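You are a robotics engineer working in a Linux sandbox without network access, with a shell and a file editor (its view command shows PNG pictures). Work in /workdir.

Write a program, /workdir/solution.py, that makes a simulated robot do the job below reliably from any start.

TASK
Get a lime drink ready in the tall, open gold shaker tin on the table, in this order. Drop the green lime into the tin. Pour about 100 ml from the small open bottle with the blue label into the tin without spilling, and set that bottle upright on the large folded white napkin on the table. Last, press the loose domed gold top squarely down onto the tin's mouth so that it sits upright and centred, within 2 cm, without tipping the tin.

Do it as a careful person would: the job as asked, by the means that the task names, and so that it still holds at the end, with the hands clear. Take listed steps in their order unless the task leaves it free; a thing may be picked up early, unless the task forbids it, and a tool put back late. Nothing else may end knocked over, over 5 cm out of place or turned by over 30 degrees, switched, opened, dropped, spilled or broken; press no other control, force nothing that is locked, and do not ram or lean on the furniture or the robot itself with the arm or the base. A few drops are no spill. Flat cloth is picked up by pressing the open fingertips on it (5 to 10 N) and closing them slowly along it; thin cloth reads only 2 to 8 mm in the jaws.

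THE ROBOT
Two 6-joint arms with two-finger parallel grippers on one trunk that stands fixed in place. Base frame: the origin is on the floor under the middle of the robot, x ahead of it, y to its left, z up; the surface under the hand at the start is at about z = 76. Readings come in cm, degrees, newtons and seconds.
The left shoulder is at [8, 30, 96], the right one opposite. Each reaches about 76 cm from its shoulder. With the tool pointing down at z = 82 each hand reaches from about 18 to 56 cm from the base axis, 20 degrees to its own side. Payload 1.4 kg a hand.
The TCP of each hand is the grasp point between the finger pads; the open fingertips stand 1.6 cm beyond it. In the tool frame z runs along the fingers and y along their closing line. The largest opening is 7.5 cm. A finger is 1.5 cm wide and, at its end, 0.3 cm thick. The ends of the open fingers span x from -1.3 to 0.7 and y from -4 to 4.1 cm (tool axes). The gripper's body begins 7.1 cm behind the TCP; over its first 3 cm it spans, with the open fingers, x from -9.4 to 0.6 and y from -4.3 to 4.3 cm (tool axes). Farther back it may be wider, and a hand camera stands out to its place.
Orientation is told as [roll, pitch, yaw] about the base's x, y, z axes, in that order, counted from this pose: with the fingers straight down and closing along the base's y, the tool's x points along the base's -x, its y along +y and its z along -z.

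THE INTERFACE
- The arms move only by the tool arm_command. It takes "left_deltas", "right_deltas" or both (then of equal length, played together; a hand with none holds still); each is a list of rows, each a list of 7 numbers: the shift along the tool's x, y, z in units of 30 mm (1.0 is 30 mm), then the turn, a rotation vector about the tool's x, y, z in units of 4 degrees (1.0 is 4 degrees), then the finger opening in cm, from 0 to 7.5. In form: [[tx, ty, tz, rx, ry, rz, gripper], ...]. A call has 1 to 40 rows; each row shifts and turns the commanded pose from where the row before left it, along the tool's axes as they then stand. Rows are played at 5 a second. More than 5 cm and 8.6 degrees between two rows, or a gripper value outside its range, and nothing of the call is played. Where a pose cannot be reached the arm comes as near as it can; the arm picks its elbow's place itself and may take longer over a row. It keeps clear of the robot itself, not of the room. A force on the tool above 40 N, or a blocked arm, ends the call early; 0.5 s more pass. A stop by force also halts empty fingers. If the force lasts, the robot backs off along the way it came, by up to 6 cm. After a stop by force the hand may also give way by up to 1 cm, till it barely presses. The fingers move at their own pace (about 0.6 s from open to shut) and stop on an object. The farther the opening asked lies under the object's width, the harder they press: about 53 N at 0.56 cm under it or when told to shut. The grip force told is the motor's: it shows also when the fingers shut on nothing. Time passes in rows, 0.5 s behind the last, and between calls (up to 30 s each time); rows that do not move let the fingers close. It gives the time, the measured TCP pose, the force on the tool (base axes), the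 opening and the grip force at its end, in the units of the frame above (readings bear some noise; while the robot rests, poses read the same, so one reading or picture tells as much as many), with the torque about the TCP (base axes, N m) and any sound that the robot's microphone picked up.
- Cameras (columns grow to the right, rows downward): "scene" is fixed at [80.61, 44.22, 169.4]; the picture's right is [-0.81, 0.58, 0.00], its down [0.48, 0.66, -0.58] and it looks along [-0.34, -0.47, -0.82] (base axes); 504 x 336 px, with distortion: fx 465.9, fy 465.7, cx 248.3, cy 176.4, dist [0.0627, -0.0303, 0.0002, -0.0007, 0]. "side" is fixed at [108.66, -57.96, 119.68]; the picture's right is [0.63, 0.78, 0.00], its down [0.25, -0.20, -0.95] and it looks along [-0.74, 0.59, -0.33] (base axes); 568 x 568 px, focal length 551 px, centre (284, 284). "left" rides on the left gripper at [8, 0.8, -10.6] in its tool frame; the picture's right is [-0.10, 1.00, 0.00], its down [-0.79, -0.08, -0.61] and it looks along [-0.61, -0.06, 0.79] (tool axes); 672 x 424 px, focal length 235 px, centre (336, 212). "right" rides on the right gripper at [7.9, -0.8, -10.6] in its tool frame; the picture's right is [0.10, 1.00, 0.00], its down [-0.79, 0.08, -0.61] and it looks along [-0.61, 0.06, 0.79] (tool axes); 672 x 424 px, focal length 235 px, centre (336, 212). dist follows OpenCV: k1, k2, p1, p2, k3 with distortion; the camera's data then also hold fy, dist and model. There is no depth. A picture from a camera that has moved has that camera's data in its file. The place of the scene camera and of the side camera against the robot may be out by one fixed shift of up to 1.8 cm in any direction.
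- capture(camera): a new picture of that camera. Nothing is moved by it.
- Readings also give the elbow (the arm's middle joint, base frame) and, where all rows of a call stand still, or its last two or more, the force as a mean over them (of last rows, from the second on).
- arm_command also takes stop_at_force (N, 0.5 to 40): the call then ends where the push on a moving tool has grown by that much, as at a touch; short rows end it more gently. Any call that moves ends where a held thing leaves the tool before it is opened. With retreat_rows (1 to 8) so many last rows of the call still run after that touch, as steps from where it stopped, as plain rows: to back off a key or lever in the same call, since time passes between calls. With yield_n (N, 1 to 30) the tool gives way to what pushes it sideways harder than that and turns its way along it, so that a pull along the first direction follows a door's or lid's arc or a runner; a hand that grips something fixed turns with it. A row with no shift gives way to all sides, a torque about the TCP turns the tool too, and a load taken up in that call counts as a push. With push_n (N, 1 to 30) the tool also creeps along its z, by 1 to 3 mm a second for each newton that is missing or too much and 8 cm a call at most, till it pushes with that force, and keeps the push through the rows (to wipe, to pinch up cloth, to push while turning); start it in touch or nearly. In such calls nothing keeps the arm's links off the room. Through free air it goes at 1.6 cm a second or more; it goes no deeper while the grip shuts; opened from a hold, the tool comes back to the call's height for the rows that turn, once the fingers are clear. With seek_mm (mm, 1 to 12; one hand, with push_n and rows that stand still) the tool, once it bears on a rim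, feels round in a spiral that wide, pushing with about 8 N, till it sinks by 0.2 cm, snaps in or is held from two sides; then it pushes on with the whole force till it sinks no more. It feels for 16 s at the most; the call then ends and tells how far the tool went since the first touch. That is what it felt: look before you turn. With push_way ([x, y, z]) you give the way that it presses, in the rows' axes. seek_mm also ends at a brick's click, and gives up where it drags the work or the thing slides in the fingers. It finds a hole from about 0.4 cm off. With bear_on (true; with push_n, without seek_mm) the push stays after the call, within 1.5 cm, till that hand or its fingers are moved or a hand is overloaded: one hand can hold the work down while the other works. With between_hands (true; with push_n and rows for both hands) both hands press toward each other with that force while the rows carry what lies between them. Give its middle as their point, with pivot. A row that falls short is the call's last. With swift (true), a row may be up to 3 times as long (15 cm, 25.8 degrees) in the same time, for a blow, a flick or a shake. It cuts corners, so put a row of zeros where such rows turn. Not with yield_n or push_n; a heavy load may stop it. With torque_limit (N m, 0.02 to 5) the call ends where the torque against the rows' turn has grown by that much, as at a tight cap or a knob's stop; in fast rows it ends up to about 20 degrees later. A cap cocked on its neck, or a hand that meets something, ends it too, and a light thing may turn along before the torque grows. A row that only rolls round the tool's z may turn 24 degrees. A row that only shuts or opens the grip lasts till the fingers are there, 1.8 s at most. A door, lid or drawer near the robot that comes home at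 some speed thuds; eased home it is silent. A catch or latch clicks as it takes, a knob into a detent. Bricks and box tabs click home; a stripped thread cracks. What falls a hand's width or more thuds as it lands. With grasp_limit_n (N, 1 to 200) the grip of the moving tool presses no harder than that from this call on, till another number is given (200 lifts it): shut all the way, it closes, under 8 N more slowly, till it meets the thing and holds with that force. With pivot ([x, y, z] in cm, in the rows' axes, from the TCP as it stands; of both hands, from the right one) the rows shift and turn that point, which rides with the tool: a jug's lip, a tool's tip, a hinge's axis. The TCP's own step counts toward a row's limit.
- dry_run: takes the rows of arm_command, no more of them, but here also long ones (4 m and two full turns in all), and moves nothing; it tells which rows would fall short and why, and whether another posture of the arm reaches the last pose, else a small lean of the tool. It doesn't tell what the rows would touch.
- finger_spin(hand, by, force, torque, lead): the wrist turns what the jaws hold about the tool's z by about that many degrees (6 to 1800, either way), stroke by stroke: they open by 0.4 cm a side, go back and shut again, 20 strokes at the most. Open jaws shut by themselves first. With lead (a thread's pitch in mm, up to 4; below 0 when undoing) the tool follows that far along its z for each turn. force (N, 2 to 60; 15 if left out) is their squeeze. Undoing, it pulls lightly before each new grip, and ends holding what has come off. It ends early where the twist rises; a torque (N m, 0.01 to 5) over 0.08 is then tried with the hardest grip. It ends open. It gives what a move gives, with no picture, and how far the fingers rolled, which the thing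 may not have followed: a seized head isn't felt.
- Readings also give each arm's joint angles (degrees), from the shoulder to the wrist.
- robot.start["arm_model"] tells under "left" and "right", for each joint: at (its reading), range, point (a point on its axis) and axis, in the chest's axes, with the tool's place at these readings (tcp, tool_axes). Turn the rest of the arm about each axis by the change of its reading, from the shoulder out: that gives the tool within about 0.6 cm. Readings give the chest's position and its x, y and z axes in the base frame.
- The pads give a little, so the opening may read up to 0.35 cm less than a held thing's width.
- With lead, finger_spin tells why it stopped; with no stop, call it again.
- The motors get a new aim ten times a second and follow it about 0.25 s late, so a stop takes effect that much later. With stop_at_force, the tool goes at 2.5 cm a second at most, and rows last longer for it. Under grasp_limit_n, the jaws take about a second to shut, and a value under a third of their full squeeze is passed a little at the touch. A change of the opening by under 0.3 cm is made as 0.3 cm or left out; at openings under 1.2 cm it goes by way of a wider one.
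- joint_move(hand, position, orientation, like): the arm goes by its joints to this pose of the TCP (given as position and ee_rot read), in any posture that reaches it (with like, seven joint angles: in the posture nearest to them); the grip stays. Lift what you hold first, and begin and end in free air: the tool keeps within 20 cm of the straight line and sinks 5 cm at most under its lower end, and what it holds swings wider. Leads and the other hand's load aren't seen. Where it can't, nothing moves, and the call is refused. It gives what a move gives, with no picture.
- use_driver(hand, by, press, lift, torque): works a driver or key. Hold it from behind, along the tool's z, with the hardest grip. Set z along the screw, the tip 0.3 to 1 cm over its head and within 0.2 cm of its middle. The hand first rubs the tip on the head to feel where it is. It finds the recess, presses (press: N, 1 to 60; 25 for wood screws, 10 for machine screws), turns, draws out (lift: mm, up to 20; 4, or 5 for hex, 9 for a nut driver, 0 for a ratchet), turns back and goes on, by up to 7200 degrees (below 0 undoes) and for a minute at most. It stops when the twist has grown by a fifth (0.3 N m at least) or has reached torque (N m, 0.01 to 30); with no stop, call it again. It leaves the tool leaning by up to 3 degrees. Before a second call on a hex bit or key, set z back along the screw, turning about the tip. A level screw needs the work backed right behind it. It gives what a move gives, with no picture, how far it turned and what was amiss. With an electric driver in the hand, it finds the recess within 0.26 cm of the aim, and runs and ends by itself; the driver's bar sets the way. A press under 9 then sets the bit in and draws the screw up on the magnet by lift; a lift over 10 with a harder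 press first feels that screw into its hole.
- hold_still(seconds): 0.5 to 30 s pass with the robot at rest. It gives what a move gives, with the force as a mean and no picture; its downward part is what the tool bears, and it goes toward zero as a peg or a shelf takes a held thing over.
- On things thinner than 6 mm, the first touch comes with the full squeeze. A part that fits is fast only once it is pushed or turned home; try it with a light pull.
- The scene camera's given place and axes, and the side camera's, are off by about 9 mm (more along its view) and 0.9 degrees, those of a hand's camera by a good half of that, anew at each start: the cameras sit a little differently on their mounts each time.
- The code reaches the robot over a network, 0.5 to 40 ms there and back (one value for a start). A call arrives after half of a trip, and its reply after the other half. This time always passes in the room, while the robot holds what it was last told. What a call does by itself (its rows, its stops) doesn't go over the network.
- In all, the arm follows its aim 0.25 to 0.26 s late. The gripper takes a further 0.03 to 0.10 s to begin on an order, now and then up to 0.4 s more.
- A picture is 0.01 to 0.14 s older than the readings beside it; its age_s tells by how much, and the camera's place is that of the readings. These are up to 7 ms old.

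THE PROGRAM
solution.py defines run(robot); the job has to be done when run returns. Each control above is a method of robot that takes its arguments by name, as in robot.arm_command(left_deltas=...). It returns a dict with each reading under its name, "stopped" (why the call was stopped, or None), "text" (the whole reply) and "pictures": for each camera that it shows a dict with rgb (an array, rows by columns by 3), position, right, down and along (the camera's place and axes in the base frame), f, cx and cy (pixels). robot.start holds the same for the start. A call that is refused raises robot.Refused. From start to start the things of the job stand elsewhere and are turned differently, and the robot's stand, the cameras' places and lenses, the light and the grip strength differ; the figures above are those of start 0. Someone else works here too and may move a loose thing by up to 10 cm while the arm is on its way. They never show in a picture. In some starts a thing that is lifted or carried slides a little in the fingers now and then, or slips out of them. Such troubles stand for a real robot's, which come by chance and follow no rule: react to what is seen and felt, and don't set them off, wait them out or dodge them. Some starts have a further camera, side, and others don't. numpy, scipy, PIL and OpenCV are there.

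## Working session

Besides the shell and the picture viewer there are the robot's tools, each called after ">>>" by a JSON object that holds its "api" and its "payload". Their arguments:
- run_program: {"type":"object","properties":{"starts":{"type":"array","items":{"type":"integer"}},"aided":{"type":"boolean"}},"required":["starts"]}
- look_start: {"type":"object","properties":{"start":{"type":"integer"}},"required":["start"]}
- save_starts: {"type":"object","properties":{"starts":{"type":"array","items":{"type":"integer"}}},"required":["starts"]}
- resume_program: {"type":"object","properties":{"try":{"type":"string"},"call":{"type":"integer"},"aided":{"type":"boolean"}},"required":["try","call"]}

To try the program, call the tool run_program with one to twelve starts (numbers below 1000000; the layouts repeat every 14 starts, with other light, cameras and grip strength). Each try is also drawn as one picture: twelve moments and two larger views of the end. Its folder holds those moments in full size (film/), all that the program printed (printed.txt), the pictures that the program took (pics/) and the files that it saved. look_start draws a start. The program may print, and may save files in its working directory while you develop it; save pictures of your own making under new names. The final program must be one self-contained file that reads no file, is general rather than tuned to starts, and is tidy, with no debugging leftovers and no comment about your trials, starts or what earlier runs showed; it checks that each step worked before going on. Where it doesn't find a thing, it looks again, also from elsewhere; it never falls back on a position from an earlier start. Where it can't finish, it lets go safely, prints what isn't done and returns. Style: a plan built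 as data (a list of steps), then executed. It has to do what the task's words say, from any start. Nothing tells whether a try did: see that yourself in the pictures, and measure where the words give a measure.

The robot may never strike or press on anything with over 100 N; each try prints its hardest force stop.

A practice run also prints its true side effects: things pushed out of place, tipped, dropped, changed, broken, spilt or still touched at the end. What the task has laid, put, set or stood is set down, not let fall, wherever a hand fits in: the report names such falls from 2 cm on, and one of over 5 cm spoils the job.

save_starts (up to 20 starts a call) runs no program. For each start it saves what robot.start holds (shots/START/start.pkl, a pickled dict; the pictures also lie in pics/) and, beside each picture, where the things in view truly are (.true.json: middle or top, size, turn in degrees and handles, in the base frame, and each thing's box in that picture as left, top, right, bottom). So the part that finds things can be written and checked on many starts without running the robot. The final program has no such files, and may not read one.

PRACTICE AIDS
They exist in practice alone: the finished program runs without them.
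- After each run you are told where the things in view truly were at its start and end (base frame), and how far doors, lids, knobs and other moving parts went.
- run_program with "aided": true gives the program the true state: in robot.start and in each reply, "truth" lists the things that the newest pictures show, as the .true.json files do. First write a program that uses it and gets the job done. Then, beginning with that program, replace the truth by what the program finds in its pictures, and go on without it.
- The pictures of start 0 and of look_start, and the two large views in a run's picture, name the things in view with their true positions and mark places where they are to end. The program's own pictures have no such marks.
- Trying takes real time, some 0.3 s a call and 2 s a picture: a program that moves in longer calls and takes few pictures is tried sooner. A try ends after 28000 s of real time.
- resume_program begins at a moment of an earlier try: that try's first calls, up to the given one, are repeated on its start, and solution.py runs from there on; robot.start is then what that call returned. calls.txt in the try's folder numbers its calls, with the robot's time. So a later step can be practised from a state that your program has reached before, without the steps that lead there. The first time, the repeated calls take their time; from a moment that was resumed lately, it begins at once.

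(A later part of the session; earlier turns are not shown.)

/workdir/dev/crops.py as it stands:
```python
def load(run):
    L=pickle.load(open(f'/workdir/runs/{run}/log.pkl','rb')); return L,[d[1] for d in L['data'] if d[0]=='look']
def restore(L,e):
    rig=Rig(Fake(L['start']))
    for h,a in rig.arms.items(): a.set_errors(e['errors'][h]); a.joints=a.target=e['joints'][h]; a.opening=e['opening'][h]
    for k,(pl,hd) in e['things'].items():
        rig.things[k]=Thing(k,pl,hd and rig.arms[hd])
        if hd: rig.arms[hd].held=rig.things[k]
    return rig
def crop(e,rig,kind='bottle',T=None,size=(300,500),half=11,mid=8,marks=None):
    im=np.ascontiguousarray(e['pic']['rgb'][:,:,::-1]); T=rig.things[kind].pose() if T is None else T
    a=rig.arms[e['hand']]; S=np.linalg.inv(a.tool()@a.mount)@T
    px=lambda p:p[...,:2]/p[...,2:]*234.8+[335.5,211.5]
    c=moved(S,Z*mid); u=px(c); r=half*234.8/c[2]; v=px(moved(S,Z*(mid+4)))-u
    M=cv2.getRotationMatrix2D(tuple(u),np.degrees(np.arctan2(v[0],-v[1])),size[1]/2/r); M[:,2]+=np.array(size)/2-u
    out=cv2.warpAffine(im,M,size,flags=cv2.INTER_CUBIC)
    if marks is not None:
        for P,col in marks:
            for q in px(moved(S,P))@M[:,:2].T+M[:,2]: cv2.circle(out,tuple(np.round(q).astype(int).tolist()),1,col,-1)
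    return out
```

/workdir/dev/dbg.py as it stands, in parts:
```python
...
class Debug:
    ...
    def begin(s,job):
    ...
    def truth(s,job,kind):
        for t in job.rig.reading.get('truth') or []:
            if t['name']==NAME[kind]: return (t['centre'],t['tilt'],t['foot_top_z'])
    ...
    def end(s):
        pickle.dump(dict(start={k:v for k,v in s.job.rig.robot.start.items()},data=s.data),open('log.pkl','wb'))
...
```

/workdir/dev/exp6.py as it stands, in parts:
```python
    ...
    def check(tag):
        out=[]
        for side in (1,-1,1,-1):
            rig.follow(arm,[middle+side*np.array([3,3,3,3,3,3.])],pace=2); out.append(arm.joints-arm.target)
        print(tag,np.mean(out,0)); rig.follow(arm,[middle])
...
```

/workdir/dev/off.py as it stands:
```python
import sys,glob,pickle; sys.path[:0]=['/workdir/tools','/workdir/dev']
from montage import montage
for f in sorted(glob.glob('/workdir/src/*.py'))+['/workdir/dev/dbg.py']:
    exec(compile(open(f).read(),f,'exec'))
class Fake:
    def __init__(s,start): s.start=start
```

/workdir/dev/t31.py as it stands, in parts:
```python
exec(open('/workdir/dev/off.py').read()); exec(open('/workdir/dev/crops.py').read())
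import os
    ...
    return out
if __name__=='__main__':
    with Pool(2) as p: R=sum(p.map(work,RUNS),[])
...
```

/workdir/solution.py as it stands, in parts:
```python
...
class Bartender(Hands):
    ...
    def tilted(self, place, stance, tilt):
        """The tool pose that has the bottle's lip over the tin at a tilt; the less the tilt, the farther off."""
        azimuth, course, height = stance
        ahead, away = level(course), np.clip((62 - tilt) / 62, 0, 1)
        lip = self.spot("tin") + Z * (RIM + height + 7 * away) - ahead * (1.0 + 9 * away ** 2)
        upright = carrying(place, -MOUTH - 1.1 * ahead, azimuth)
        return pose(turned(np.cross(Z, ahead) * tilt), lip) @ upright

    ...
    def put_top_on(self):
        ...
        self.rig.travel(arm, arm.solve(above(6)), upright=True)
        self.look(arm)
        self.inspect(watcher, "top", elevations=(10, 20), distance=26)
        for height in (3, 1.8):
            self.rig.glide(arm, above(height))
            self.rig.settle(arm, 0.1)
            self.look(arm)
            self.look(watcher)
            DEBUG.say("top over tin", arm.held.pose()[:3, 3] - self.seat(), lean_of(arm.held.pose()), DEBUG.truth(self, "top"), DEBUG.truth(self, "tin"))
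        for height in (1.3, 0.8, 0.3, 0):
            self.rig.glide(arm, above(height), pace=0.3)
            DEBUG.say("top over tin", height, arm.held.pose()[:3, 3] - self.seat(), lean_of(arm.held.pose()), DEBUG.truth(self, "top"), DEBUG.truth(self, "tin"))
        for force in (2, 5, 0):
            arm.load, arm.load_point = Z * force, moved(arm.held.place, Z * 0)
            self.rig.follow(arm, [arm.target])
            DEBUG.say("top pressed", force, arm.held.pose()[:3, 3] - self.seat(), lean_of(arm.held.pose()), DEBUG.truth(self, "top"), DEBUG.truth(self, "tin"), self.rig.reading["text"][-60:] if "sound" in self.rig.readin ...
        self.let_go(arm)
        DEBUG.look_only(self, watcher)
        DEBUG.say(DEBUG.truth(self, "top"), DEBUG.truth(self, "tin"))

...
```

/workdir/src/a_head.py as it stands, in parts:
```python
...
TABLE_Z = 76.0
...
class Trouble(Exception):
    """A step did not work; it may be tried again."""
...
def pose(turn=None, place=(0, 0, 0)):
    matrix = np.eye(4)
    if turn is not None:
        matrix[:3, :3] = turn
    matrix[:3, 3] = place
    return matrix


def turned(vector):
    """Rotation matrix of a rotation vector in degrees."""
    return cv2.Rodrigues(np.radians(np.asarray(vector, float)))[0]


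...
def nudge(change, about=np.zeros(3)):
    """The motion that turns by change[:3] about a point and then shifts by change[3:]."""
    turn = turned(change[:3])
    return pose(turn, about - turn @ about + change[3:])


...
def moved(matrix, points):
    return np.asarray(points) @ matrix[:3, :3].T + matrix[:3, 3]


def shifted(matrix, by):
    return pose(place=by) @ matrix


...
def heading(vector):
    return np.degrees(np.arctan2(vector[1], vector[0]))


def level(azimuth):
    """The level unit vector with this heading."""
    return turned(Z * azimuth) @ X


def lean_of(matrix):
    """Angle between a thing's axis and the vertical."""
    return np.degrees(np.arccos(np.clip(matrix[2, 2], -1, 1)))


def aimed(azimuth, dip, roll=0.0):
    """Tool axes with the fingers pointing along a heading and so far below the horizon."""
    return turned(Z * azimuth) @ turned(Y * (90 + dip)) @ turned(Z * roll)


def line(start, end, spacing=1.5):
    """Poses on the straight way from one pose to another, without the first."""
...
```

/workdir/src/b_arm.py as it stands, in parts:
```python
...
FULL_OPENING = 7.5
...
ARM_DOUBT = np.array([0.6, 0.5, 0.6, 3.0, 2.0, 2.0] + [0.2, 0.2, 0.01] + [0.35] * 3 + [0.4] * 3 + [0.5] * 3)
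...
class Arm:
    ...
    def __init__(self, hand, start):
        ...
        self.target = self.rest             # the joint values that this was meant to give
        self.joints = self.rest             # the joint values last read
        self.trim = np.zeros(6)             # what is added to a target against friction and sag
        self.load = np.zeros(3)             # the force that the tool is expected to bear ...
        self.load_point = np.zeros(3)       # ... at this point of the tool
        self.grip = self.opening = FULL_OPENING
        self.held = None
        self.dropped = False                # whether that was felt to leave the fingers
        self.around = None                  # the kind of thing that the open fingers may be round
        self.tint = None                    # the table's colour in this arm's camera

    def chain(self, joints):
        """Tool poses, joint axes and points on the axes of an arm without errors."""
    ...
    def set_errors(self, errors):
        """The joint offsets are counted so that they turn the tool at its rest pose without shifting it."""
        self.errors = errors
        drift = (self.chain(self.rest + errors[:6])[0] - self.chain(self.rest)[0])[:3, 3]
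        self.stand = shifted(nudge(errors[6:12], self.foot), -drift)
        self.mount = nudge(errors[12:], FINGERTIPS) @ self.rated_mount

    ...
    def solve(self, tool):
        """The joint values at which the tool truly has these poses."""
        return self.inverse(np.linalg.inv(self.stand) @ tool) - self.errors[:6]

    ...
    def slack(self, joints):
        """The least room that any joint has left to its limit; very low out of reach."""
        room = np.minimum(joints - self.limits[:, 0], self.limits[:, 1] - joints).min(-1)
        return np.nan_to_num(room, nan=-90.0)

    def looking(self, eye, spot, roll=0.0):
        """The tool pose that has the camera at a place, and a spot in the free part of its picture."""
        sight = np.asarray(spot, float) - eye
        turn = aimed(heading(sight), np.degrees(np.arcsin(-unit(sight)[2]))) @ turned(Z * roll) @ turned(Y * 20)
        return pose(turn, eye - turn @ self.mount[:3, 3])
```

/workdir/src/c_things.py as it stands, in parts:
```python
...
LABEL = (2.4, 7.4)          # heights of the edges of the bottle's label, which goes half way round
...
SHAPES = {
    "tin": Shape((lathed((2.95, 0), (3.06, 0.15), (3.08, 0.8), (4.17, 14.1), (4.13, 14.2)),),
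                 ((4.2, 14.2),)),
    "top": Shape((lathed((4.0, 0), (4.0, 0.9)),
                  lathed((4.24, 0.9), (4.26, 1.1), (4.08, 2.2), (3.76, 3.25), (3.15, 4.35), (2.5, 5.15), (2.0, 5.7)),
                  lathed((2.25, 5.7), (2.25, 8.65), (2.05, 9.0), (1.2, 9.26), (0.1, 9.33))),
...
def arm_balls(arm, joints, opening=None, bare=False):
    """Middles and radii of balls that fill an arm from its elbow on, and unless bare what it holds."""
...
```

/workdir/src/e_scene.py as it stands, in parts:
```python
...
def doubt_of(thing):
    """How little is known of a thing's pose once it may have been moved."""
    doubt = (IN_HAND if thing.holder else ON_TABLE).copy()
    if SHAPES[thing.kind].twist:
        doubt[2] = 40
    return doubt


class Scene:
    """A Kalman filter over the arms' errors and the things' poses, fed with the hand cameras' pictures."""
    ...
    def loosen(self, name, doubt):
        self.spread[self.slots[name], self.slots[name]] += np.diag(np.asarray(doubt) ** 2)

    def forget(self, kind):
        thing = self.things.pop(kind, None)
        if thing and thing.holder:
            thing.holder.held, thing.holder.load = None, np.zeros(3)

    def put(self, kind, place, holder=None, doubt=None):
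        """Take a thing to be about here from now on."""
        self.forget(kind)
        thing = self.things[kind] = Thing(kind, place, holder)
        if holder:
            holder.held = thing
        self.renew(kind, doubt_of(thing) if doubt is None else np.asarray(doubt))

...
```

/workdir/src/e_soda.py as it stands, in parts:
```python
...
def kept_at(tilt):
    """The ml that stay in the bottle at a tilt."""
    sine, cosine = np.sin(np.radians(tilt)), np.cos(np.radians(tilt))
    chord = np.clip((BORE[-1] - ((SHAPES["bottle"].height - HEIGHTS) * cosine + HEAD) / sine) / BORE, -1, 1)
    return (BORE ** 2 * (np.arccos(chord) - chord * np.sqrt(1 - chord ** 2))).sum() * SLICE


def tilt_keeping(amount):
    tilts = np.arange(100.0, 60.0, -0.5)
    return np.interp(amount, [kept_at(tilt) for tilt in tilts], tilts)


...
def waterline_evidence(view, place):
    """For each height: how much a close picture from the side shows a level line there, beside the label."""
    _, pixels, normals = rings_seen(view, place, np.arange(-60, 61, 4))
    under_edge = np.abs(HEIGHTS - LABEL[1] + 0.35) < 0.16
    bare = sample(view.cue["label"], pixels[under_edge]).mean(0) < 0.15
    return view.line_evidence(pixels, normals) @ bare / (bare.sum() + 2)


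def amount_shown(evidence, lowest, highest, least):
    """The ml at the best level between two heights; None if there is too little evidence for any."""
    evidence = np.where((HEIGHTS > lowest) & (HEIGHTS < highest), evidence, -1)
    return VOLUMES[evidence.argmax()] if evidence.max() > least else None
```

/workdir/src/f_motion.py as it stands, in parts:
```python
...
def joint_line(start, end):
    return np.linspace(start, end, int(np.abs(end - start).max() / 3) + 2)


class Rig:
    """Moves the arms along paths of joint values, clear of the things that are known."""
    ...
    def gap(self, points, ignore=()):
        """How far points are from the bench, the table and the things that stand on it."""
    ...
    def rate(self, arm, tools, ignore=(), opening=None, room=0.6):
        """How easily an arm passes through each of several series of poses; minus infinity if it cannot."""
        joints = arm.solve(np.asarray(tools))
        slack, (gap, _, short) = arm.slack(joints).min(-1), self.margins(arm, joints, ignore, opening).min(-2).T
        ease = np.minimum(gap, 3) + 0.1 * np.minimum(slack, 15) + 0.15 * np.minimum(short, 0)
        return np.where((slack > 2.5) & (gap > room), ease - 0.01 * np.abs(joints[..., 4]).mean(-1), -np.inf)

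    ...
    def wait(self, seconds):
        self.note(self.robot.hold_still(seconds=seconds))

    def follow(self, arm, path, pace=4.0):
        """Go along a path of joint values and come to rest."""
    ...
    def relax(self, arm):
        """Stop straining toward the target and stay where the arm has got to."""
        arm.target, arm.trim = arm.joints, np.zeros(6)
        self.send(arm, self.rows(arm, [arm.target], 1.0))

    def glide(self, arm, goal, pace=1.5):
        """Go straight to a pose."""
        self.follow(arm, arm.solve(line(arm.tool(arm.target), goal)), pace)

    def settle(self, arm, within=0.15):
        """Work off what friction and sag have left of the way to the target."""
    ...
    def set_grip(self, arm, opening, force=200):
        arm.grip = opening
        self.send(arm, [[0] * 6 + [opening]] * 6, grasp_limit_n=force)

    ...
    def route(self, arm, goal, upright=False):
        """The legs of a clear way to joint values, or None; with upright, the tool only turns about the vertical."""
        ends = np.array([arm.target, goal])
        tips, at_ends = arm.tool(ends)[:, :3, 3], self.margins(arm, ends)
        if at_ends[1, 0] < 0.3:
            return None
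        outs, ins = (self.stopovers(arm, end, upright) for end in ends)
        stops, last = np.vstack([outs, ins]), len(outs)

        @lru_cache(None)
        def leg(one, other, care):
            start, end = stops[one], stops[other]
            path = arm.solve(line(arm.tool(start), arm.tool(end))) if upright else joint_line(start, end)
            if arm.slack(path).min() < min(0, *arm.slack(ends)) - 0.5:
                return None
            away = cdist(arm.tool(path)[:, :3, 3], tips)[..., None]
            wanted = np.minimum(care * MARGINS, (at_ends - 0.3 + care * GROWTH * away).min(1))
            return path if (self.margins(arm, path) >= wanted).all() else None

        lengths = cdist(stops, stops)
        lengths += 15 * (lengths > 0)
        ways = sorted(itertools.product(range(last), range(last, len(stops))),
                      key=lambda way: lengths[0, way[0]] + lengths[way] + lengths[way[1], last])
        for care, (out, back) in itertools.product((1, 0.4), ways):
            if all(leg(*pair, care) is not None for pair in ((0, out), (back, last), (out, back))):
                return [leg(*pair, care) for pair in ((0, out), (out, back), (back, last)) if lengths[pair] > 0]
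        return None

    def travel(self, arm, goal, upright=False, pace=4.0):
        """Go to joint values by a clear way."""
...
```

```bash
cd /workdir && python3 - <<'EOF'
def sub(path, a, b):
    s=open(path).read(); assert s.count(a)==1,(path,a,s.count(a)); open(path,'w').write(s.replace(a,b))
sub('/workdir/src/b_arm.py','''        self.around = None                  # the kind of thing that the open fingers may be round
''','')
sub('/workdir/src/f_motion.py','if at_ends[1, 0] < 0.3:','if at_ends[1, 0] < 0.3 or arm.slack(goal) < 0:')
sub('/workdir/src/f_motion.py','if arm.slack(path).min() < min(0, *arm.slack(ends)) - 0.5:','if arm.slack(path).min() < min(0, arm.slack(arm.target)) - 0.5:')
EOF
cat > src/g_skills.py <<'EOF'
# ---------------------------------------------------------------------------------------------- handling

@dataclass(frozen=True)
class Grasp:
    height: float           # of the grasp point over the thing's foot
    dips: tuple             # how far below the horizon the fingers may point, the best first
    widths: tuple           # the least and greatest opening that mean that it is well gripped
    force: float
    weight: float           # N, roughly


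GRASPS = {
    "lime": Grasp(2.5, (70, 80, 60, 50, 42), (3.8, 6.2), 18, 0.6),
    "bottle": Grasp(8.4, (20,), (4.7, 5.8), 200, 3.0),
    "top": Grasp(7.6, (60, 50, 40, 32, 25), (3.9, 4.9), 200, 0.7),
}
# Where the right camera goes, what it looks at and how it is rolled; the left one mirrors it.
LOOKOUTS = [((30, -38, 110), (58, -8, 78), 30), ((24, -16, 108), (62, -12, 78), -30),
            ((34, -18, 112), (66, -14, 78), 30), ((24, -40, 104), (44, -16, 78), 0),
            ((20, -12, 108), (42, -22, 78), 0), ((38, -42, 104), (58, -14, 78), 0)]
JUST_GRIPPED = (0.7, 1.2, 0.7, 0.3, 0.08, 0.3)
LOAD_DOUBT = np.r_[0.05, 0.1, 0.1, 0.25, 0.1, 0.1, np.zeros(12)]        # per newton that a hand takes up


def headings(arm, spot, most=80, step=10):
    """Headings from which a hand might come at a spot."""
    return heading(spot - arm.foot) + np.arange(-most, most + 1, step)


def carrying(place, spot, azimuth):
    """The tool pose that has a held thing upright on a spot, with the fingers pointing along a heading."""
    inverse = np.linalg.inv(place)
    return pose(turned(Z * (azimuth + 90 - heading(inverse[:3, 1]))), spot) @ inverse


def ways_out(tool):
    """Directions in which open fingers can leave what they are round, or come to it: backward and upward."""
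    azimuth, dip = heading(tool[:3, 1]) - 90, np.degrees(np.arcsin(-tool[2, 2]))
    return [-aimed(azimuth, slope)[:, 2] for slope in (dip - 13, 65)]


class Hands:
    """Finding, taking and setting down things."""

    def __init__(self, robot):
        self.rig = Rig(robot)
        self.scene = Scene(self.rig)
        self.arms, self.things = list(self.rig.arms.values()), self.rig.things
        self.wanted = list(SHAPES)          # the things that should be in sight
        self.view = None                    # the last picture
        self.taken_from = {}
        self.setbacks = 0                   # how often the present step has gone wrong

    def spot(self, kind):
        return self.things[kind].pose()[:3, 3].copy()

    def known(self, *kinds):
        return all(kind in self.things and not self.things[kind].lost for kind in kinds)

    def standing(self, kind):
        return self.known(kind) and not self.things[kind].holder

    def nearest(self, kind):
        """The arms, the one nearer to a thing first."""
        return sorted(self.arms, key=lambda arm: np.linalg.norm(self.spot(kind) - arm.foot))

    def look(self, arm):
        self.view, seen = self.scene.look(arm, self.wanted)
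        return seen

    def parked(self):
        return all(np.abs(arm.target - arm.home).max() < 1 for arm in self.arms)

    def park(self, arm):
        if not arm.held:
            self.rig.travel(arm, arm.home)

    def unfold(self):
        """Straight up from the start pose, for nothing is known yet of what stands near."""
        for arm in self.arms:
            self.rig.glide(arm, shifted(arm.tool(), Z * max(100 - arm.tool()[2, 3], 0)), pace=4)
            self.rig.follow(arm, joint_line(arm.target, arm.home))

    def survey(self, kinds, least=0):
        """Look over the table from one place after another, and at least so many, till these things are found."""
        for number, lookout in enumerate([None] + LOOKOUTS):
            for arm in [arm for arm in self.arms if not arm.held]:
                if number >= least and self.known(*kinds):
                    return
                joints = arm.home
                if lookout:
                    eye, spot = np.array(lookout[:2]) * [1, arm.inward, 1]
                    joints = arm.solve(arm.looking(eye, spot, lookout[2] * arm.inward))
                self.park(self.rig.other(arm))
                if self.rig.route(arm, joints) is not None:
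                    self.rig.travel(arm, joints)
                    self.look(arm)
                    self.park(arm)
        if not self.known(*kinds):
            raise Trouble(f"the {' and the '.join(kind for kind in kinds if not self.known(kind))} cannot be found")

    def viewpoints(self, arm, kind, elevations=(40, 30, 50), distance=27.0, azimuth=None):
        """Joint values from which an arm's camera sees a thing freely, the best first."""
        height = SHAPES[kind].height
        middle = moved(self.things[kind].pose(), Z * height / 2)
        azimuth = (heading(middle - arm.foot) if azimuth is None else azimuth) + 20 * np.sin(2.2 * self.setbacks)
        other = self.rig.other(arm)
        in_the_way, radii = arm_balls(other, other.joints, bare=True)
        tools, costs = [], []
        for course, (rank, elevation), more in itertools.product(headings(arm, middle, 70), enumerate(elevations), (0, 6, 12)):
            eye = middle - aimed(course, elevation)[:, 2] * (distance + more)
            marks = middle + np.outer((-1, 1, 0, 0), np.cross(Z, level(course)) * 3) + np.outer((0, 0, -0.4, 0.5), Z * height)
            sights = np.linspace(eye, marks, 16)
            blocked = (self.rig.gap(sights, (kind, "table")) < 0) | (
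                np.linalg.norm(sights[:, :, None] - in_the_way, axis=-1) < radii).any(-1)
            tools.append([arm.looking(eye, middle)])
            costs.append(1.5 * blocked.any(0).sum() + 0.3 * rank + 0.1 * more
                         + 0.03 * abs((course - azimuth + 180) % 360 - 180))
        scores = self.rig.rate(arm, tools, room=3) - costs
        return [arm.solve(tools[k][0]) for k in np.argsort(-scores) if np.isfinite(scores[k])]

    def inspect(self, arm, kind, **how):
        """Go and look at a thing, if need be from a second place; tells whether it was seen."""
        tried = []
        for joints in self.viewpoints(arm, kind, **how)[:25]:
            if len(tried) < 2 and all(np.abs(joints - other).max() > 25 for other in tried):
                if self.rig.route(arm, joints) is not None:
                    tried.append(joints)
                    self.rig.travel(arm, joints)
                    if kind in self.look(arm):
                        return True
        return False

    def locate(self, kind, arm, **how):
        """Make sure where a thing is now, if possible with this arm's camera."""
        self.survey([kind])
        self.park(self.rig.other(arm))
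        if not self.inspect(arm, kind, **how) and kind not in self.look(self.rig.other(arm)):
            self.things[kind].lost = True
            self.survey([kind])

    def confirm(self, kind, arm, expected, must_see=True, both=True):
        """Raise unless a thing that an arm is coming to is still where it was expected."""
        watcher = self.rig.other(arm)
        seen = kind in self.look(arm)
        if both or not seen:
            seen |= kind in self.look(watcher)
        if not seen:
            seen = self.inspect(watcher, kind)
            self.park(watcher)
        if np.linalg.norm(self.spot(kind) - expected) > 1.2:
            raise Trouble(f"the {kind} is no longer where it was")
        if must_see and not seen:
            raise Trouble(f"the {kind} cannot be seen")

    def grasp_pose(self, kind, azimuth, dip):
        return pose(aimed(azimuth, dip), self.spot(kind) + Z * GRASPS[kind].height)

    def choose_grasp(self, kind, onward):
        """The arm, heading, dip and way out for a grasp; onward rates what the arm could then do with the thing."""
        options = []
        for arm, (rank, dip) in itertools.product(self.arms, enumerate(GRASPS[kind].dips)):
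            choices = list(itertools.product(headings(arm, self.spot(kind), 100, 5), (0, 1)))
            grasps = [self.grasp_pose(kind, azimuth, dip) for azimuth, _ in choices]
            series = [[shifted(grasp, ways_out(grasp)[way] * distance) for distance in (8, 6, 4, 2, 0)]
                      + [shifted(grasp, Z * height) for height in (3, 6, 10)] for grasp, (_, way) in zip(grasps, choices)]
            azimuths, ways = np.array(choices).T
            scores = self.rig.rate(arm, series, (kind, "table", "arm"), FULL_OPENING) - 0.15 * rank - 0.3 * ways
            if SHAPES[kind].twist:
                scores -= np.sin(np.radians(azimuths - heading(self.things[kind].place[:3, 0]))) ** 2
            best = scores.argmax()
            if np.isfinite(scores[best]):
                ease = max(onward(arm, np.linalg.inv(grasps[best]) @ self.things[kind].place), -30)
                options.append((scores[best] + ease, arm, azimuths[best], dip, ways_out(grasps[best])[int(ways[best])]))
        if not options:
            raise Trouble(f"the {kind} cannot be gripped where it stands")
        return max(options, key=lambda option: option[0])[1:]

    def reach_for(self, kind, onward):
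        """Bring the open fingers round a thing in short moves, looking after each; gives the arm."""
        self.survey([kind])
        looked = []
        while True:
            arm, azimuth, dip, way = self.choose_grasp(kind, onward)
            if arm in looked:
                break
            self.locate(kind, arm, azimuth=azimuth)
            looked.append(arm)
        DEBUG.say("grasp", kind, arm.hand, round(azimuth), dip, way)  #DBG
        self.park(self.rig.other(arm))
        expected = self.spot(kind)

        def short_of_it(distance):
            return shifted(self.grasp_pose(kind, azimuth, dip), way * distance)

        distances = [12, 8, 4.5, 2, 0]
        if not np.isfinite(self.rig.rate(arm, [[short_of_it(12), short_of_it(10)]], ("table",))[0]):
            distances.remove(12)
        self.rig.travel(arm, arm.solve(short_of_it(distances[0])))
        for distance in distances:
            self.rig.glide(arm, short_of_it(distance))
            if distance == 0:
                self.rig.settle(arm)
            self.scene.loosen(kind, [0, 0, 0, 0.1, 0.1, 0])
            self.confirm(kind, arm, expected, must_see=self.setbacks < 3, both=False)
        return arm

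    @staticmethod
    def check_hold(arm):
        arm.dropped |= arm.opening < 1.5
        if arm.dropped:
            raise Trouble(f"the {arm.held.kind} has slipped out of the fingers")

    def hold(self, kind, onward):
        """The arm that holds a thing, which is picked up if need be."""
        if kind in self.things and self.things[kind].holder:
            return self.things[kind].holder
        arm = self.reach_for(kind, onward)
        grasp, standing = GRASPS[kind], self.things[kind].place
        self.taken_from[kind] = self.spot(kind)
        self.rig.set_grip(arm, 0.0, grasp.force)
        if not grasp.widths[0] < arm.opening < grasp.widths[1]:
            self.scene.loosen(kind, doubt_of(self.things[kind]))
            raise Trouble(f"the fingers did not close on the {kind}")
        # The pads centre the thing and set its axis square to their closing line.
        place = np.linalg.inv(arm.tool()) @ standing
        middle, axis = moved(place, Z * grasp.height), place[:3, 2]
        DEBUG.say("gripped", kind, arm.opening, "off centre", middle, "square", np.degrees(axis[1]).round(2))  #DBG
        place = nudge(np.r_[np.degrees(np.cross(axis, -Y * axis[1])), -Y * middle[1]], middle) @ place
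        self.scene.put(kind, place, arm, np.add(JUST_GRIPPED, [0, 0, SHAPES[kind].twist, 0, 0, 0]))
        arm.load, arm.load_point = -Z * grasp.weight, moved(place, Z * 0.4 * SHAPES[kind].height)
        self.scene.loosen(arm.hand, LOAD_DOUBT * grasp.weight)
        for height, pace in ((5, 0.4), (5, 1.5)):
            self.rig.glide(arm, shifted(arm.tool(arm.target), Z * height), pace)
            self.check_hold(arm)
        self.look(arm)
        return arm

    def best_placing(self, arm, place, spots, ignore=()):
        """The ease, spot and heading with which an arm can best put down what it holds so; early spots are better."""
        options = [(number, azimuth, way) for number, spot in enumerate(spots)
                   for azimuth in headings(arm, spot, 70, 5) for way in (0, 1)]
        tools = [carrying(place, spots[number], azimuth) for number, azimuth, _ in options]
        series = [[shifted(tool, Z * height) for height in (6, 3, 0)]
                  + [shifted(tool, ways_out(tool)[way] * distance) for distance in (2, 4, 8)]
                  for tool, (_, _, way) in zip(tools, options)]
        scores = self.rig.rate(arm, series, ignore + ("table", "load", "arm"), FULL_OPENING)
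        scores -= [0.25 * number + 0.3 * way for number, _, way in options]
        number, azimuth, _ = options[scores.argmax()]
        return scores.max(), spots[number], azimuth

    def withdraw(self, arm):
        """Open the fingers and draw them back from what they are round."""
        if arm.grip < FULL_OPENING:
            self.rig.set_grip(arm, min(arm.opening + 0.6, FULL_OPENING))
            self.rig.set_grip(arm, FULL_OPENING)
        tool = arm.tool(arm.target)
        near = tuple(kind for kind in self.things if np.linalg.norm((tool[:3, 3] - self.spot(kind))[:2]) < 6.5
                     and tool[2, 3] < self.spot(kind)[2] + SHAPES[kind].height + 3)
        if near:
            series = [[shifted(tool, way * distance * share) for share in (0.25, 0.5, 1)]
                      for distance in (8, 4) for way in ways_out(tool) + [Z]]
            scores = self.rig.rate(arm, series, near + ("table",), room=0) - [0, 0.3, 1, 5, 5, 5]
            if np.isfinite(scores.max()):
                self.rig.glide(arm, series[scores.argmax()][-1])

    def let_go(self, arm, doubt=(0.3, 0.3, 0.3, 0.4, 0.4, 0.4)):
        """Hand the weight over to what the thing stands on, open the fingers and draw them back."""
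        kind = arm.held.kind
        arm.load = np.zeros(3)
        self.rig.follow(arm, [arm.target])
        self.rig.relax(arm)
        DEBUG.say("let go", kind, self.spot(kind), round(lean_of(arm.held.pose()), 1), DEBUG.truth(self, kind))  #DBG
        self.scene.put(kind, pose(place=self.spot(kind)), doubt=doubt)
        self.scene.loosen(arm.hand, LOAD_DOUBT * GRASPS[kind].weight)
        self.withdraw(arm)

    def set_down(self, arm, spot, azimuth, check=lambda: None):
        """Stand what an arm holds upright on a spot; check is called on the way down."""
        def above(height):
            return carrying(arm.held.place, spot + Z * height, azimuth)

        self.rig.travel(arm, arm.solve(above(6)), upright=True, pace=2.5)
        self.check_hold(arm)
        check()
        self.rig.glide(arm, above(2))
        self.rig.settle(arm, 0.25)
        check()
        self.rig.glide(arm, above(0.2), pace=0.4)
        self.let_go(arm)

    def put_aside(self, arm, *first):
        """Stand what an arm holds on one of these spots if it is free, or else on a roomy one that both arms reach."""
        def room(spot):
            return min(np.linalg.norm((spot - thing.place[:3, 3])[:2]) - 6 * (kind == "napkin")
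                       for kind, thing in self.things.items() if not thing.holder)

        grid = np.array(list(itertools.product(range(38, 57, 3), range(-24, 25, 4), [TABLE_Z])))
        spots = [*first, *sorted(grid, key=lambda spot: 0.25 * abs(spot[1]) - min(room(spot), 17))]
        self.park(self.rig.other(arm))
        ease, spot, azimuth = self.best_placing(arm, arm.held.place, [spot for spot in spots if room(spot) > 9][:10])
        if not np.isfinite(ease):
            raise Trouble(f"there is no room to put the {arm.held.kind} down")
        self.set_down(arm, spot, azimuth)

    def need_reach(self, arm, ease, goal):
        """Where an arm cannot take what it holds to its goal, put it down to be gripped anew."""
        if not np.isfinite(ease):
            self.put_aside(arm)
            raise Trouble(f"the {goal} is out of the {arm.hand} arm's reach")

    def recover(self):
        """Take note of what has been dropped, and bring the empty hands clear."""
        for arm in self.arms:
            if arm.held and (arm.dropped or arm.opening < 1.5):
                kind = arm.held.kind
                self.scene.put(kind, pose(place=(*self.spot(kind)[:2], TABLE_Z)))
                self.things[kind].lost = True
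            arm.dropped = False
        for arm in self.arms * 2:
            if not arm.held and self.things:
                with suppress(Trouble):
                    self.withdraw(arm)
                    self.park(arm)

    def give_up(self):
        """Put back whatever is held, and bring the hands clear."""
        for arm in self.arms * 2:
            if arm.held:
                with suppress(Trouble):
                    self.put_aside(arm, self.taken_from[arm.held.kind])
            self.recover()
EOF
cat > src/h_job.py <<'EOF'
# ---------------------------------------------------------------------------------------------- the job

PORTION = 100.0             # ml
NAPKIN_THICKNESS = 0.5
RIM = SHAPES["tin"].height
PLUG = 0.9                  # how far the top goes into the tin
MOUTH = Z * SHAPES["bottle"].height
DRY_TILT = 56               # not even a full bottle runs at this tilt


@dataclass(frozen=True)
class Stance:
    """How the bottle is held to pour."""
    azimuth: float          # the fingers' heading while it is upright
    course: float           # the heading toward which it is tilted
    height: float           # of its lip over the tin's rim

    def tool(self, place, tin, tilt):
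        """The tool pose that has the bottle's lip over the tin at a tilt; the less the tilt, the farther off."""
        ahead, away = level(self.course), np.clip((62 - tilt) / 62, 0, 1)
        lip = tin + Z * (RIM + self.height + 7 * away) - ahead * (1.0 + 9 * away ** 2)
        return pose(turned(np.cross(Z, ahead) * tilt), lip) @ carrying(place, -MOUTH - 1.1 * ahead, self.azimuth)


class Bartender(Hands):
    """The steps of the job: for each, what is done, how the outcome is looked at, and when it counts as done."""

    def __init__(self, robot):
        super().__init__(robot)
        self.surfaces = []          # what the pictures show of the soda's level before the pour
        self.full = None            # ml in the bottle before the pour
        self.poured = 0.0
        self.shortfall = 0.0        # by how many ml a first pour was seen to fall short
        self.thudded = False

    def find_things(self):
        self.survey(list(SHAPES), least=3)

    def things_found(self):
        return self.known(*SHAPES)

    def find_tin(self, arm):
        """Where the tin is now, as seen by the hand that is free."""
        self.locate("tin", self.rig.other(arm))
        self.park(self.rig.other(arm))
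        return self.spot("tin")

    # The lime

    def lime_over_tin(self, place, turn, height):
        middle = moved(place, Z * SHAPES["lime"].height / 2)
        return pose(turn, self.spot("tin") + Z * (RIM + 2.2 + height) - turn @ middle)

    def choose_drop(self, arm, place):
        """The ease and the tool's axes with which an arm best holds the lime over the tin's mouth."""
        turns = [aimed(azimuth, dip) for dip in (65, 55, 45, 35, 25) for azimuth in headings(arm, self.spot("tin"), 60)]
        series = [[self.lime_over_tin(place, turn, height) for height in (6, 0.8)] for turn in turns]
        scores = self.rig.rate(arm, series, ("load", "arm", "lime"), 6.5) - 0.5 * np.array(turns)[:, 2, 2]
        return scores.max(), turns[scores.argmax()]

    def drop_lime(self):
        arm = self.hold("lime", lambda arm, place: self.choose_drop(arm, place)[0])
        tin = self.find_tin(arm)
        ease, turn = self.choose_drop(arm, arm.held.place)
        self.need_reach(arm, ease, "tin")
        self.rig.travel(arm, arm.solve(self.lime_over_tin(arm.held.place, turn, 6)))
        self.confirm("tin", arm, tin)
        self.rig.glide(arm, self.lime_over_tin(arm.held.place, turn, 0))
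        self.rig.settle(arm, 0.25)
        self.confirm("tin", arm, tin)
        self.check_hold(arm)
        thuds = self.rig.thuds
        self.scene.forget("lime")
        self.rig.set_grip(arm, min(arm.opening + 1.8, FULL_OPENING))
        self.rig.glide(arm, shifted(arm.tool(arm.target), Z * 6))
        self.thudded = self.rig.thuds > thuds
        self.rig.set_grip(arm, FULL_OPENING)
        self.park(arm)

    def look_for_lime(self):
        """The lime was heard to land and must not be on the table; if it was not heard, look harder."""
        with suppress(Trouble):
            for arm in self.arms:
                self.look(arm)
            if not self.thudded:
                self.survey(["lime"])
        if self.lime_in_tin():
            self.wanted.remove("lime")

    def lime_in_tin(self):
        return "lime" not in self.things

    # The soda

    def read_level(self):
        self.survey(["bottle"])
        for arm, side in itertools.product(self.nearest("bottle"), (-35, 0, 35)):
            if len(self.surfaces) < 3 * (self.setbacks + 1):
                self.park(self.rig.other(arm))
                if self.inspect(arm, "bottle", azimuth=heading(self.spot("bottle") - arm.foot) + side):
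                    self.surfaces.append(surface_evidence(self.view, self.things["bottle"].place))
        if not self.surfaces:
            self.things["bottle"].lost = True
            raise Trouble("the bottle cannot be seen")
        self.full = amount_shown(np.mean(self.surfaces, 0), 5.5, 11.6, 0.45 - 0.1 * self.setbacks)
        DEBUG.say("LEVEL", self.full, np.mean(self.surfaces, 0)[HEIGHTS > 5.5].max(), [(amount_shown(s, 5.5, 11.6, -9).round(), s[HEIGHTS > 5.5].max().round(2)) for s in self.surfaces])  #DBG

    def level_known(self):
        return self.full is not None

    def choose_stance(self, arm, place):
        """The ease and the stance with which an arm pours best.

        Rolling square to the fingers is preferred: the bottle can then slide in them without a change of its tilt.
        """
        tin = self.spot("tin")
        options = list(itertools.product(headings(arm, tin, 60), (90, -90, 78, -78), (6, 7, 8)))
        stances = [Stance(azimuth, azimuth + across, height) for azimuth, across, height in options]
        series = [[stance.tool(place, tin, tilt) for tilt in (0, 20, 40, 60, 78, 96)] for stance in stances]
        scores = self.rig.rate(arm, series, ("load", "arm", "bottle"), 5.4)
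        scores -= [0.2 * (90 - abs(across)) + 1.1 * (height - 6) for _, across, height in options]
        return scores.max(), stances[scores.argmax()]

    def choose_napkin_spot(self, arm, place):
        middle = self.spot("napkin") + Z * NAPKIN_THICKNESS
        spots = [middle - level(heading(middle - arm.foot)) * short for short in (1.5, 2.5, 3.5, 4.5)]
        return self.best_placing(arm, place, spots, ("bottle",))

    def hold_bottle(self):
        def onward(arm, place):
            placing = self.choose_napkin_spot(arm, place)[0]
            return placing if self.portion_poured() else self.choose_stance(arm, place)[0] + max(placing, -10)

        return self.hold("bottle", onward)

    def pour(self):
        arm = self.hold_bottle()
        tin = self.find_tin(arm)
        ease, stance = self.choose_stance(arm, arm.held.place)
        self.need_reach(arm, ease, "tin")
        DEBUG.say("stance", stance, heading(tin - arm.foot))  #DBG

        def tilt_to(tilt, pace):
            tilts = np.linspace(lean_of(arm.held.pose()), tilt, 40)
            self.rig.follow(arm, arm.solve(np.array([stance.tool(arm.held.place, tin, k) for k in tilts])), pace)

        self.rig.travel(arm, arm.solve(stance.tool(arm.held.place, tin, 0)), upright=True, pace=2.5)
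        self.confirm("tin", arm, tin)
        try:
            tilt_to(DRY_TILT, pace=3)
            self.rig.settle(arm, 0.25)
            self.check_hold(arm)
            self.confirm("tin", arm, tin)
            tin = self.spot("tin")
            tilt_to(tilt_keeping(self.full - PORTION - self.shortfall), pace=0.55)
            self.rig.wait(6)
            self.poured = self.full - kept_at(lean_of(arm.held.pose())) - self.shortfall
            DEBUG.say("TILT", tilt_keeping(self.full - PORTION), lean_of(arm.held.pose()), self.poured, DEBUG.truth(self, "bottle"))  #DBG
        finally:
            tilt_to(0, pace=3)

    def look_at_rest(self):
        """Read what is left in the bottle against two backgrounds; where the label hides it, go by the tilt."""
        arm, evidence = self.things["bottle"].holder, []
        if not arm:
            return
        for rise in (0, 2.5):
            with suppress(Trouble):
                self.rig.travel(arm, arm.solve(shifted(arm.tool(arm.target), Z * rise)), upright=True, pace=1.5)
            self.rig.wait(1)
            self.look(arm)
            evidence.append(waterline_evidence(self.view, arm.held.pose()))
        oddness = np.abs(VOLUMES - (self.full - self.poured)) / 80
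        left = amount_shown(np.min(evidence, 0) - oddness, LABEL[0] + 0.2, LABEL[1] - 1.1, 0.25)
        DEBUG.say("REST", self.poured, left and self.full - left, (np.min(evidence, 0) - oddness)[(HEIGHTS > 2.6) & (HEIGHTS < 6.3)].max())  #DBG
        if left is not None and not self.shortfall:
            expected, self.poured = self.poured, self.full - left
            if not self.portion_poured():
                self.shortfall = 0.7 * (expected - self.poured)
        print(f"About {self.poured:.0f} of {self.full:.0f} ml have been poured.")

    def portion_poured(self):
        return self.poured > 0.84 * PORTION

    def stand_bottle(self):
        arm = self.hold_bottle()
        watcher, napkin = self.rig.other(arm), self.spot("napkin")
        self.park(watcher)
        ease, spot, azimuth = self.choose_napkin_spot(arm, arm.held.place)
        self.need_reach(arm, ease, "napkin")
        self.set_down(arm, spot, azimuth, lambda: self.confirm("napkin", arm, napkin, must_see=False))

    def look_at_bottle(self):
        arm = self.nearest("napkin")[0]
        self.locate("bottle", arm)
        if "napkin" not in self.look(arm):
            self.locate("napkin", arm)

    def bottle_on_napkin(self):
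        offset = moved(np.linalg.inv(self.things["napkin"].place), self.spot("bottle"))
        return self.standing("bottle") and np.abs(offset[:2]).max() < 5.6

    # The top

    def seat(self):
        return self.spot("tin") + Z * (RIM - PLUG)

    def put_top_on(self):
        arm = self.hold("top", lambda arm, place: self.best_placing(arm, place, [self.seat()], ("top",))[0])
        tin, watcher = self.find_tin(arm), self.rig.other(arm)
        ease, _, azimuth = self.best_placing(arm, arm.held.place, [self.seat()])
        self.need_reach(arm, ease, "tin")

        def above(height):
            return carrying(arm.held.place, self.seat() + Z * height, azimuth)

        self.rig.travel(arm, arm.solve(above(6)), upright=True)
        self.check_hold(arm)
        self.confirm("tin", arm, tin)
        self.inspect(watcher, "top", elevations=(10, 20), distance=26)
        for height in (4, 2.5, 1.8):
            self.rig.glide(arm, above(height))
            self.rig.settle(arm, 0.1)
            self.confirm("tin", arm, tin)
            DEBUG.say("top over tin", self.spot("top") - self.seat(), lean_of(arm.held.pose()), DEBUG.truth(self, "top"), DEBUG.truth(self, "tin"))  #DBG
        self.rig.glide(arm, above(0), pace=0.2)
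        arm.load_point = arm.held.place[:3, 3]
        for force in (2, 5):
            arm.load = Z * force
            self.rig.follow(arm, [arm.target])
            DEBUG.say("top pressed", self.spot("top") - self.seat(), lean_of(arm.held.pose()), DEBUG.truth(self, "top"), DEBUG.truth(self, "tin"))  #DBG
        self.let_go(arm, doubt=(4, 4, 0.3, 0.5, 0.5, 0.5))

    def look_at_top(self):
        seen = False
        for arm in self.nearest("tin"):
            self.park(self.rig.other(arm))
            seen |= self.inspect(arm, "top", elevations=(15, 25, 35))
        if not seen:
            self.things["top"].lost = True
        DEBUG.say("SEATED", self.spot("top") - self.seat(), lean_of(self.things["top"].place), DEBUG.truth(self, "top"), DEBUG.truth(self, "tin"))  #DBG

    def top_seated(self):
        offset = self.spot("top") - self.seat()
        return (self.standing("top") and np.hypot(*offset[:2]) < 0.8 and abs(offset[2]) < 0.6
                and lean_of(self.things["top"].place) < 4)

    def clear_hands(self):
        for arm in self.arms:
            self.park(arm)


@dataclass(frozen=True)
class Step:
    goal: str
    act: Callable
    done: Callable
    look: Callable = None


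TRIES = 6
PLAN = [
    Step("raise the hands", Bartender.unfold, Bartender.parked),
    Step("find the things", Bartender.find_things, Bartender.things_found),
    Step("drop the lime into the tin", Bartender.drop_lime, Bartender.lime_in_tin, Bartender.look_for_lime),
    Step("read the soda's level", Bartender.read_level, Bartender.level_known),
    Step("pour 100 ml into the tin", Bartender.pour, Bartender.portion_poured, Bartender.look_at_rest),
    Step("stand the bottle on the napkin", Bartender.stand_bottle, Bartender.bottle_on_napkin, Bartender.look_at_bottle),
    Step("press the top onto the tin", Bartender.put_top_on, Bartender.top_seated, Bartender.look_at_top),
    Step("bring the hands clear", Bartender.clear_hands, Bartender.parked),
]


def carry_out(step, job):
    """Try a step till it is seen to have worked; tells whether it has."""
    for setbacks in range(TRIES):
        job.setbacks = setbacks
        try:
            if not step.done(job):
                step.act(job)
            if step.look:
                step.look(job)
            if step.done(job):
                return True
            raise Trouble("it did not work out")
        except Trouble as trouble:
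            print(f"Could not yet {step.goal}: {trouble}.")
            DEBUG.say("TROUBLE", step.goal, trouble)  #DBG
            job.recover()
    return False


def run(robot):
    job = Bartender(robot)
    DEBUG.begin(job)  #DBG
    for number, step in enumerate(PLAN):
        if not carry_out(step, job):
            job.give_up()
            print("Not done:", "; ".join(left.goal for left in PLAN[number:]) + ".")
            DEBUG.end()  #DBG
            return
    print("The drink is ready.")
    DEBUG.end()  #DBG
EOF
cat > dev/sim.py <<'EOF'
"""Kinematic stand-in for the robot, to try the planning on many layouts."""
exec(open('/workdir/dev/off.py').read()); exec(open('/workdir/dev/crops.py').read())
import io,contextlib,traceback
START=pickle.load(open('/workdir/out/levels.pkl','rb'))[0]['L']['start'] if not glob.glob('/workdir/out/start.pkl') else pickle.load(open('/workdir/out/start.pkl','rb'))
pickle.dump(START,open('/workdir/out/start.pkl','wb')) if not glob.glob('/workdir/out/start.pkl') else None
LAY=pickle.load(open('/workdir/out/lay.pkl','rb')); KINDS=['lime','tin','bottle','napkin','top']
class Quiet:
    log=[]
    def say(s,*a):
        if a[0] in('grasp','stance','TROUBLE'): s.log.append(' '.join(str(x) for x in a))
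    def __getattr__(s,n): return lambda *a,**k:None
DEBUG=Quiet(); STAT={}
def send(self,arm,rows,**o):
    arm.joints=arm.target; self.time=getattr(self,'time',0)+0.2*len(rows)+0.5
    if 'grasp_limit_n' in o:
        if arm.grip>0: arm.opening=arm.grip; self.thuds+=1
        else:
            k=min(GRASPS,key=lambda k:np.linalg.norm(self.things[k].pose()[:3,3]+Z*GRASPS[k].height-arm.tool()[:3,3]) if k in self.things else 99); arm.opening=np.mean(GRASPS[k].widths)
def rows(self,arm,path,pace):
    path=np.vstack([arm.target,path]); t=arm.chain(path)[0][:,:3,3]; arm.target=path[-1]
    return [0]*(int(1.5*np.linalg.norm(np.diff(t,axis=0),axis=1).sum()/pace)+2)
def look(self,arm,kinds):
    cam=arm.tool()@arm.mount; seen=[]; other=self.rig.other(arm); balls,r=arm_balls(other,other.joints,bare=True); STAT['looks']=STAT.get('looks',0)+1
    for k in kinds:
        if k not in self.things and k not in WORLD: continue
        if k in self.things and self.things[k].holder: seen+=[k]*(k!='bottle'); continue
        T=self.things[k].place if k in self.things else WORLD[k]
        R=7 if k=='napkin' else 3
        P=T[:3,3]+np.array([(R,0,0),(-R,0,0),(0,R,0),(0,-R,0)]*2)+Z*np.repeat([.1,.9],4)[:,None]*SHAPES[k].height
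        p=moved(np.linalg.inv(cam),P); ok=(p[:,2]>1)&(abs(p[:,0]/p[:,2])<1.4)&(abs(p[:,1]/p[:,2])<.88)
        S=np.linspace(cam[:3,3],P,25)[1:-2]; ok&=~((self.rig.gap(S,(k,'table'))<0)|(np.linalg.norm(S[:,:,None]-balls,axis=-1)<r).any(-1)).any(0)
        if ok.mean()>=(.5 if self.known_ok(k) else .75) and (k!='bottle' or np.linalg.norm(p.mean(0))<48):
            seen.append(k)
            if k not in self.things: self.put(k,WORLD.pop(k))
            self.things[k].lost=False
    return None,seen
Scene.known_ok=lambda s,k:k in s.things and not s.things[k].lost
Rig.send,Rig.rows,Scene.look=send,rows,look; Rig.wait=lambda s,t:None
surface_evidence=lambda v,p:np.exp(-(HEIGHTS-8.2)**2); waterline_evidence=lambda v,p:HEIGHTS*0
def trial(xy,seed=0):
    global WORLD
    rng=np.random.default_rng(seed); WORLD={k:pose(turned(Z*rng.uniform(0,360)*bool(SHAPES[k].twist)),[*p,76]) for k,p in zip(KINDS,xy)}
    DEBUG.log=[]; STAT.clear(); job=Bartender(Fake(START)); t0=time.process_time(); ok=True
    for a in job.arms: a.set_errors(rng.normal(size=18)*ARM_DOUBT*(seed>0))
    with contextlib.redirect_stdout(io.StringIO()):
        try:
            for step in PLAN:
                if not carry_out(step,job): ok=False; job.give_up(); DEBUG.log.append('GAVE UP held=%s'%[a.held and a.held.kind for a in job.arms]); break
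        except Exception: ok=False; DEBUG.log.append(traceback.format_exc())
    return ok,list(DEBUG.log),round(time.process_time()-t0,1),round(job.rig.time),STAT['looks']
def shaken(lay,seed):
    rng=np.random.default_rng(seed); xy=np.array(LAY[lay],float)
    for _ in range(999):
        k=rng.choice([0,1,2,4]); a=rng.uniform(0,360); n=xy[k]+level(a)[:2]*rng.uniform(4,10); R=np.array([2.9,4.2,2.7,9,4.3])
        if all(np.linalg.norm(n-xy[j])>R[k]+R[j]+2.5 for j in range(5) if j!=k) and 30<n[0]<68 and abs(n[1])<36: xy[k]=n; return xy,KINDS[k]
def one(a):
    lay,seed,mv=a; xy,k=shaken(lay,seed) if mv else (LAY[lay],'')
    return (a,k,np.round(xy,0).tolist())+trial(xy,seed)
if __name__=='__main__':
    from multiprocessing import Pool
    mv=int(sys.argv[1]); seeds=eval(sys.argv[2]); lays=eval(sys.argv[3]) if len(sys.argv)>3 else range(14); verbose=len(sys.argv)>4; n=bad=0
    with Pool(2) as p:
        for a,k,xy,ok,log,cpu,t,looks in p.imap(one,[(l,s*14+l if s else 0,mv) for s in seeds for l in lays]):
            n+=1; bad+=not ok; tr=[x for x in log if not x.startswith(('grasp','stance'))]
            if verbose: print(a,ok,cpu,t,looks,' | '.join(log))
            elif tr: print(a,k,xy,ok,cpu,t,' | '.join(dict.fromkeys(tr)))
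    print(n,'tried',bad,'failed')
EOF
time OMP_NUM_THREADS=1 python3 dev/sim.py 0 "[0]" "range(14)" v | sed 's/np.float64//g; s/\(\.[0-9]\)[0-9]*/\1/g' | cut -c1-420
```

```text
(0, 0, 0) True 5.6 206 62 grasp lime right 24 42 [-0.8  -0.3  0.4] | grasp bottle right 22 20 [-0.9 -0.3  0.1] | stance Stance(azimuth=(21.4), course=(-68.5), height=6) 31.4 | grasp top left -20 32 [-0.8  0.3  0.3]
(1, 0, 0) True 5.4 198 63 grasp lime left 46 70 [-0.3 -0.3  0.8] | grasp bottle right 62 20 [-0.2  -0.3  0.9] | stance Stance(azimuth=(93.9), course=(183.9), height=6) 33.9 | grasp top left -10 50 [-0.7  0.1  0.6 ]
(2, 0, 0) True 5.0 197 63 grasp lime left -115 80 [0.1 0.3 0.9] | grasp bottle right 62 20 [-0.4 -0.8  0.1] | stance Stance(azimuth=(92.7), course=(182.7), height=6) 32.7 | grasp top left -12 50 [-0.7  0.1  0.6 ]
(3, 0, 0) True 6.8 206 63 grasp lime right 44 70 [-0.3 -0.3  0.8] | grasp bottle right 52 20 [-0.6 -0.7  0.1] | stance Stance(azimuth=(23.4), course=(-66.5), height=6) 33.4 | grasp top left -10 50 [-0.7  0.1  0.6 ]
(4, 0, 0) True 5.8 199 63 grasp lime left 46 70 [-0.3 -0.3  0.8] | grasp bottle right 13 20 [-0.4 -0.1   0.9] | stance Stance(azimuth=(70.8), course=(160.8), height=6) 30.8 | grasp top left -20 50 [-0.7  0.2  0.6 ]
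(5, 0, 0) True 7.1 211 63 grasp lime right 44 70 [-0.3 -0.3  0.8] | grasp bottle right 6 20 [-0.9 -0.1   0.1] | stance Stance(azimuth=(22.6), course=(-67.3), height=6) 32.6 | grasp top left -8 40 [-0.8  0.1  0.4]
(6, 0, 0) True 5.2 188 63 grasp lime left 47 70 [-0.3 -0.4   0.8] | grasp bottle right 91 20 [ 0.0 -0.4  0.9] | stance Stance(azimuth=(85.2), course=(175.2), height=6) 25.2 | grasp top right 44 25 [-0.7  -0.6  0.2]
(7, 0, 0) True 5.7 195 63 grasp lime left 24 80 [-0.3 -0.1  0.9] | grasp bottle right 7 20 [-0.9 -0.1  0.1] | stance Stance(azimuth=(68.0), course=(158.0), height=6) 38.0 | grasp top left -20 40 [-0.8  0.3   0.4]
(8, 0, 0) True 5.2 195 63 grasp lime left 1 42 [-0.8 -0.0  0.4] | grasp bottle right 20 20 [-0.4  -0.1  0.9] | stance Stance(azimuth=(47.2), course=(137.2), height=6) 37.2 | grasp top left -4 50 [-0.8   0.0  0.6 ]
(9, 0, 0) True 6.6 202 63 grasp lime left 45 70 [-0.3 -0.3  0.8] | grasp bottle right 17 20 [-0.4  -0.1  0.9] | stance Stance(azimuth=(39.2), course=(129.2), height=6) 29.2 | grasp top left -16 40 [-0.8  0.2  0.4]
(10, 0, 0) True 5.4 199 63 grasp lime left 47 70 [-0.3 -0.4   0.8] | grasp bottle right 8 20 [-0.4 -0.0  0.9] | stance Stance(azimuth=(87.6), course=(177.6), height=6) 27.6 | grasp top left -23 50 [-0.7  0.3  0.6 ]
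(11, 0, 0) True 6.8 192 63 grasp lime left 47 70 [-0.3 -0.4   0.8] | grasp bottle right 49 20 [-0.6 -0.7  0.1] | stance Stance(azimuth=(67.7), course=(157.7), height=6) 37.7 | grasp top left -19 50 [-0.7  0.2  0.6 ]
(12, 0, 0) True 5.6 205 62 grasp lime left 46 70 [-0.3 -0.3  0.8] | grasp bottle right 31 20 [-0.8 -0.5  0.1] | stance Stance(azimuth=(17.0), course=(-72.9), height=6) 27.0 | grasp top left -15 25 [-0.9  0.2  0.2]
(13, 0, 0) True 5.2 201 66 grasp lime right 43 70 [-0.4  -0.3  0.8] | grasp bottle right -4 20 [-0.9  0.0  0.1] | stance Stance(azimuth=(-4.9), course=(-94.9), height=6) 15.0 | grasp top right 52 32 [-0.5 -0.7  0.3]
14 tried 0 failed
real	0m44.531s
user	1m21.218s
sys	0m1.298s
```

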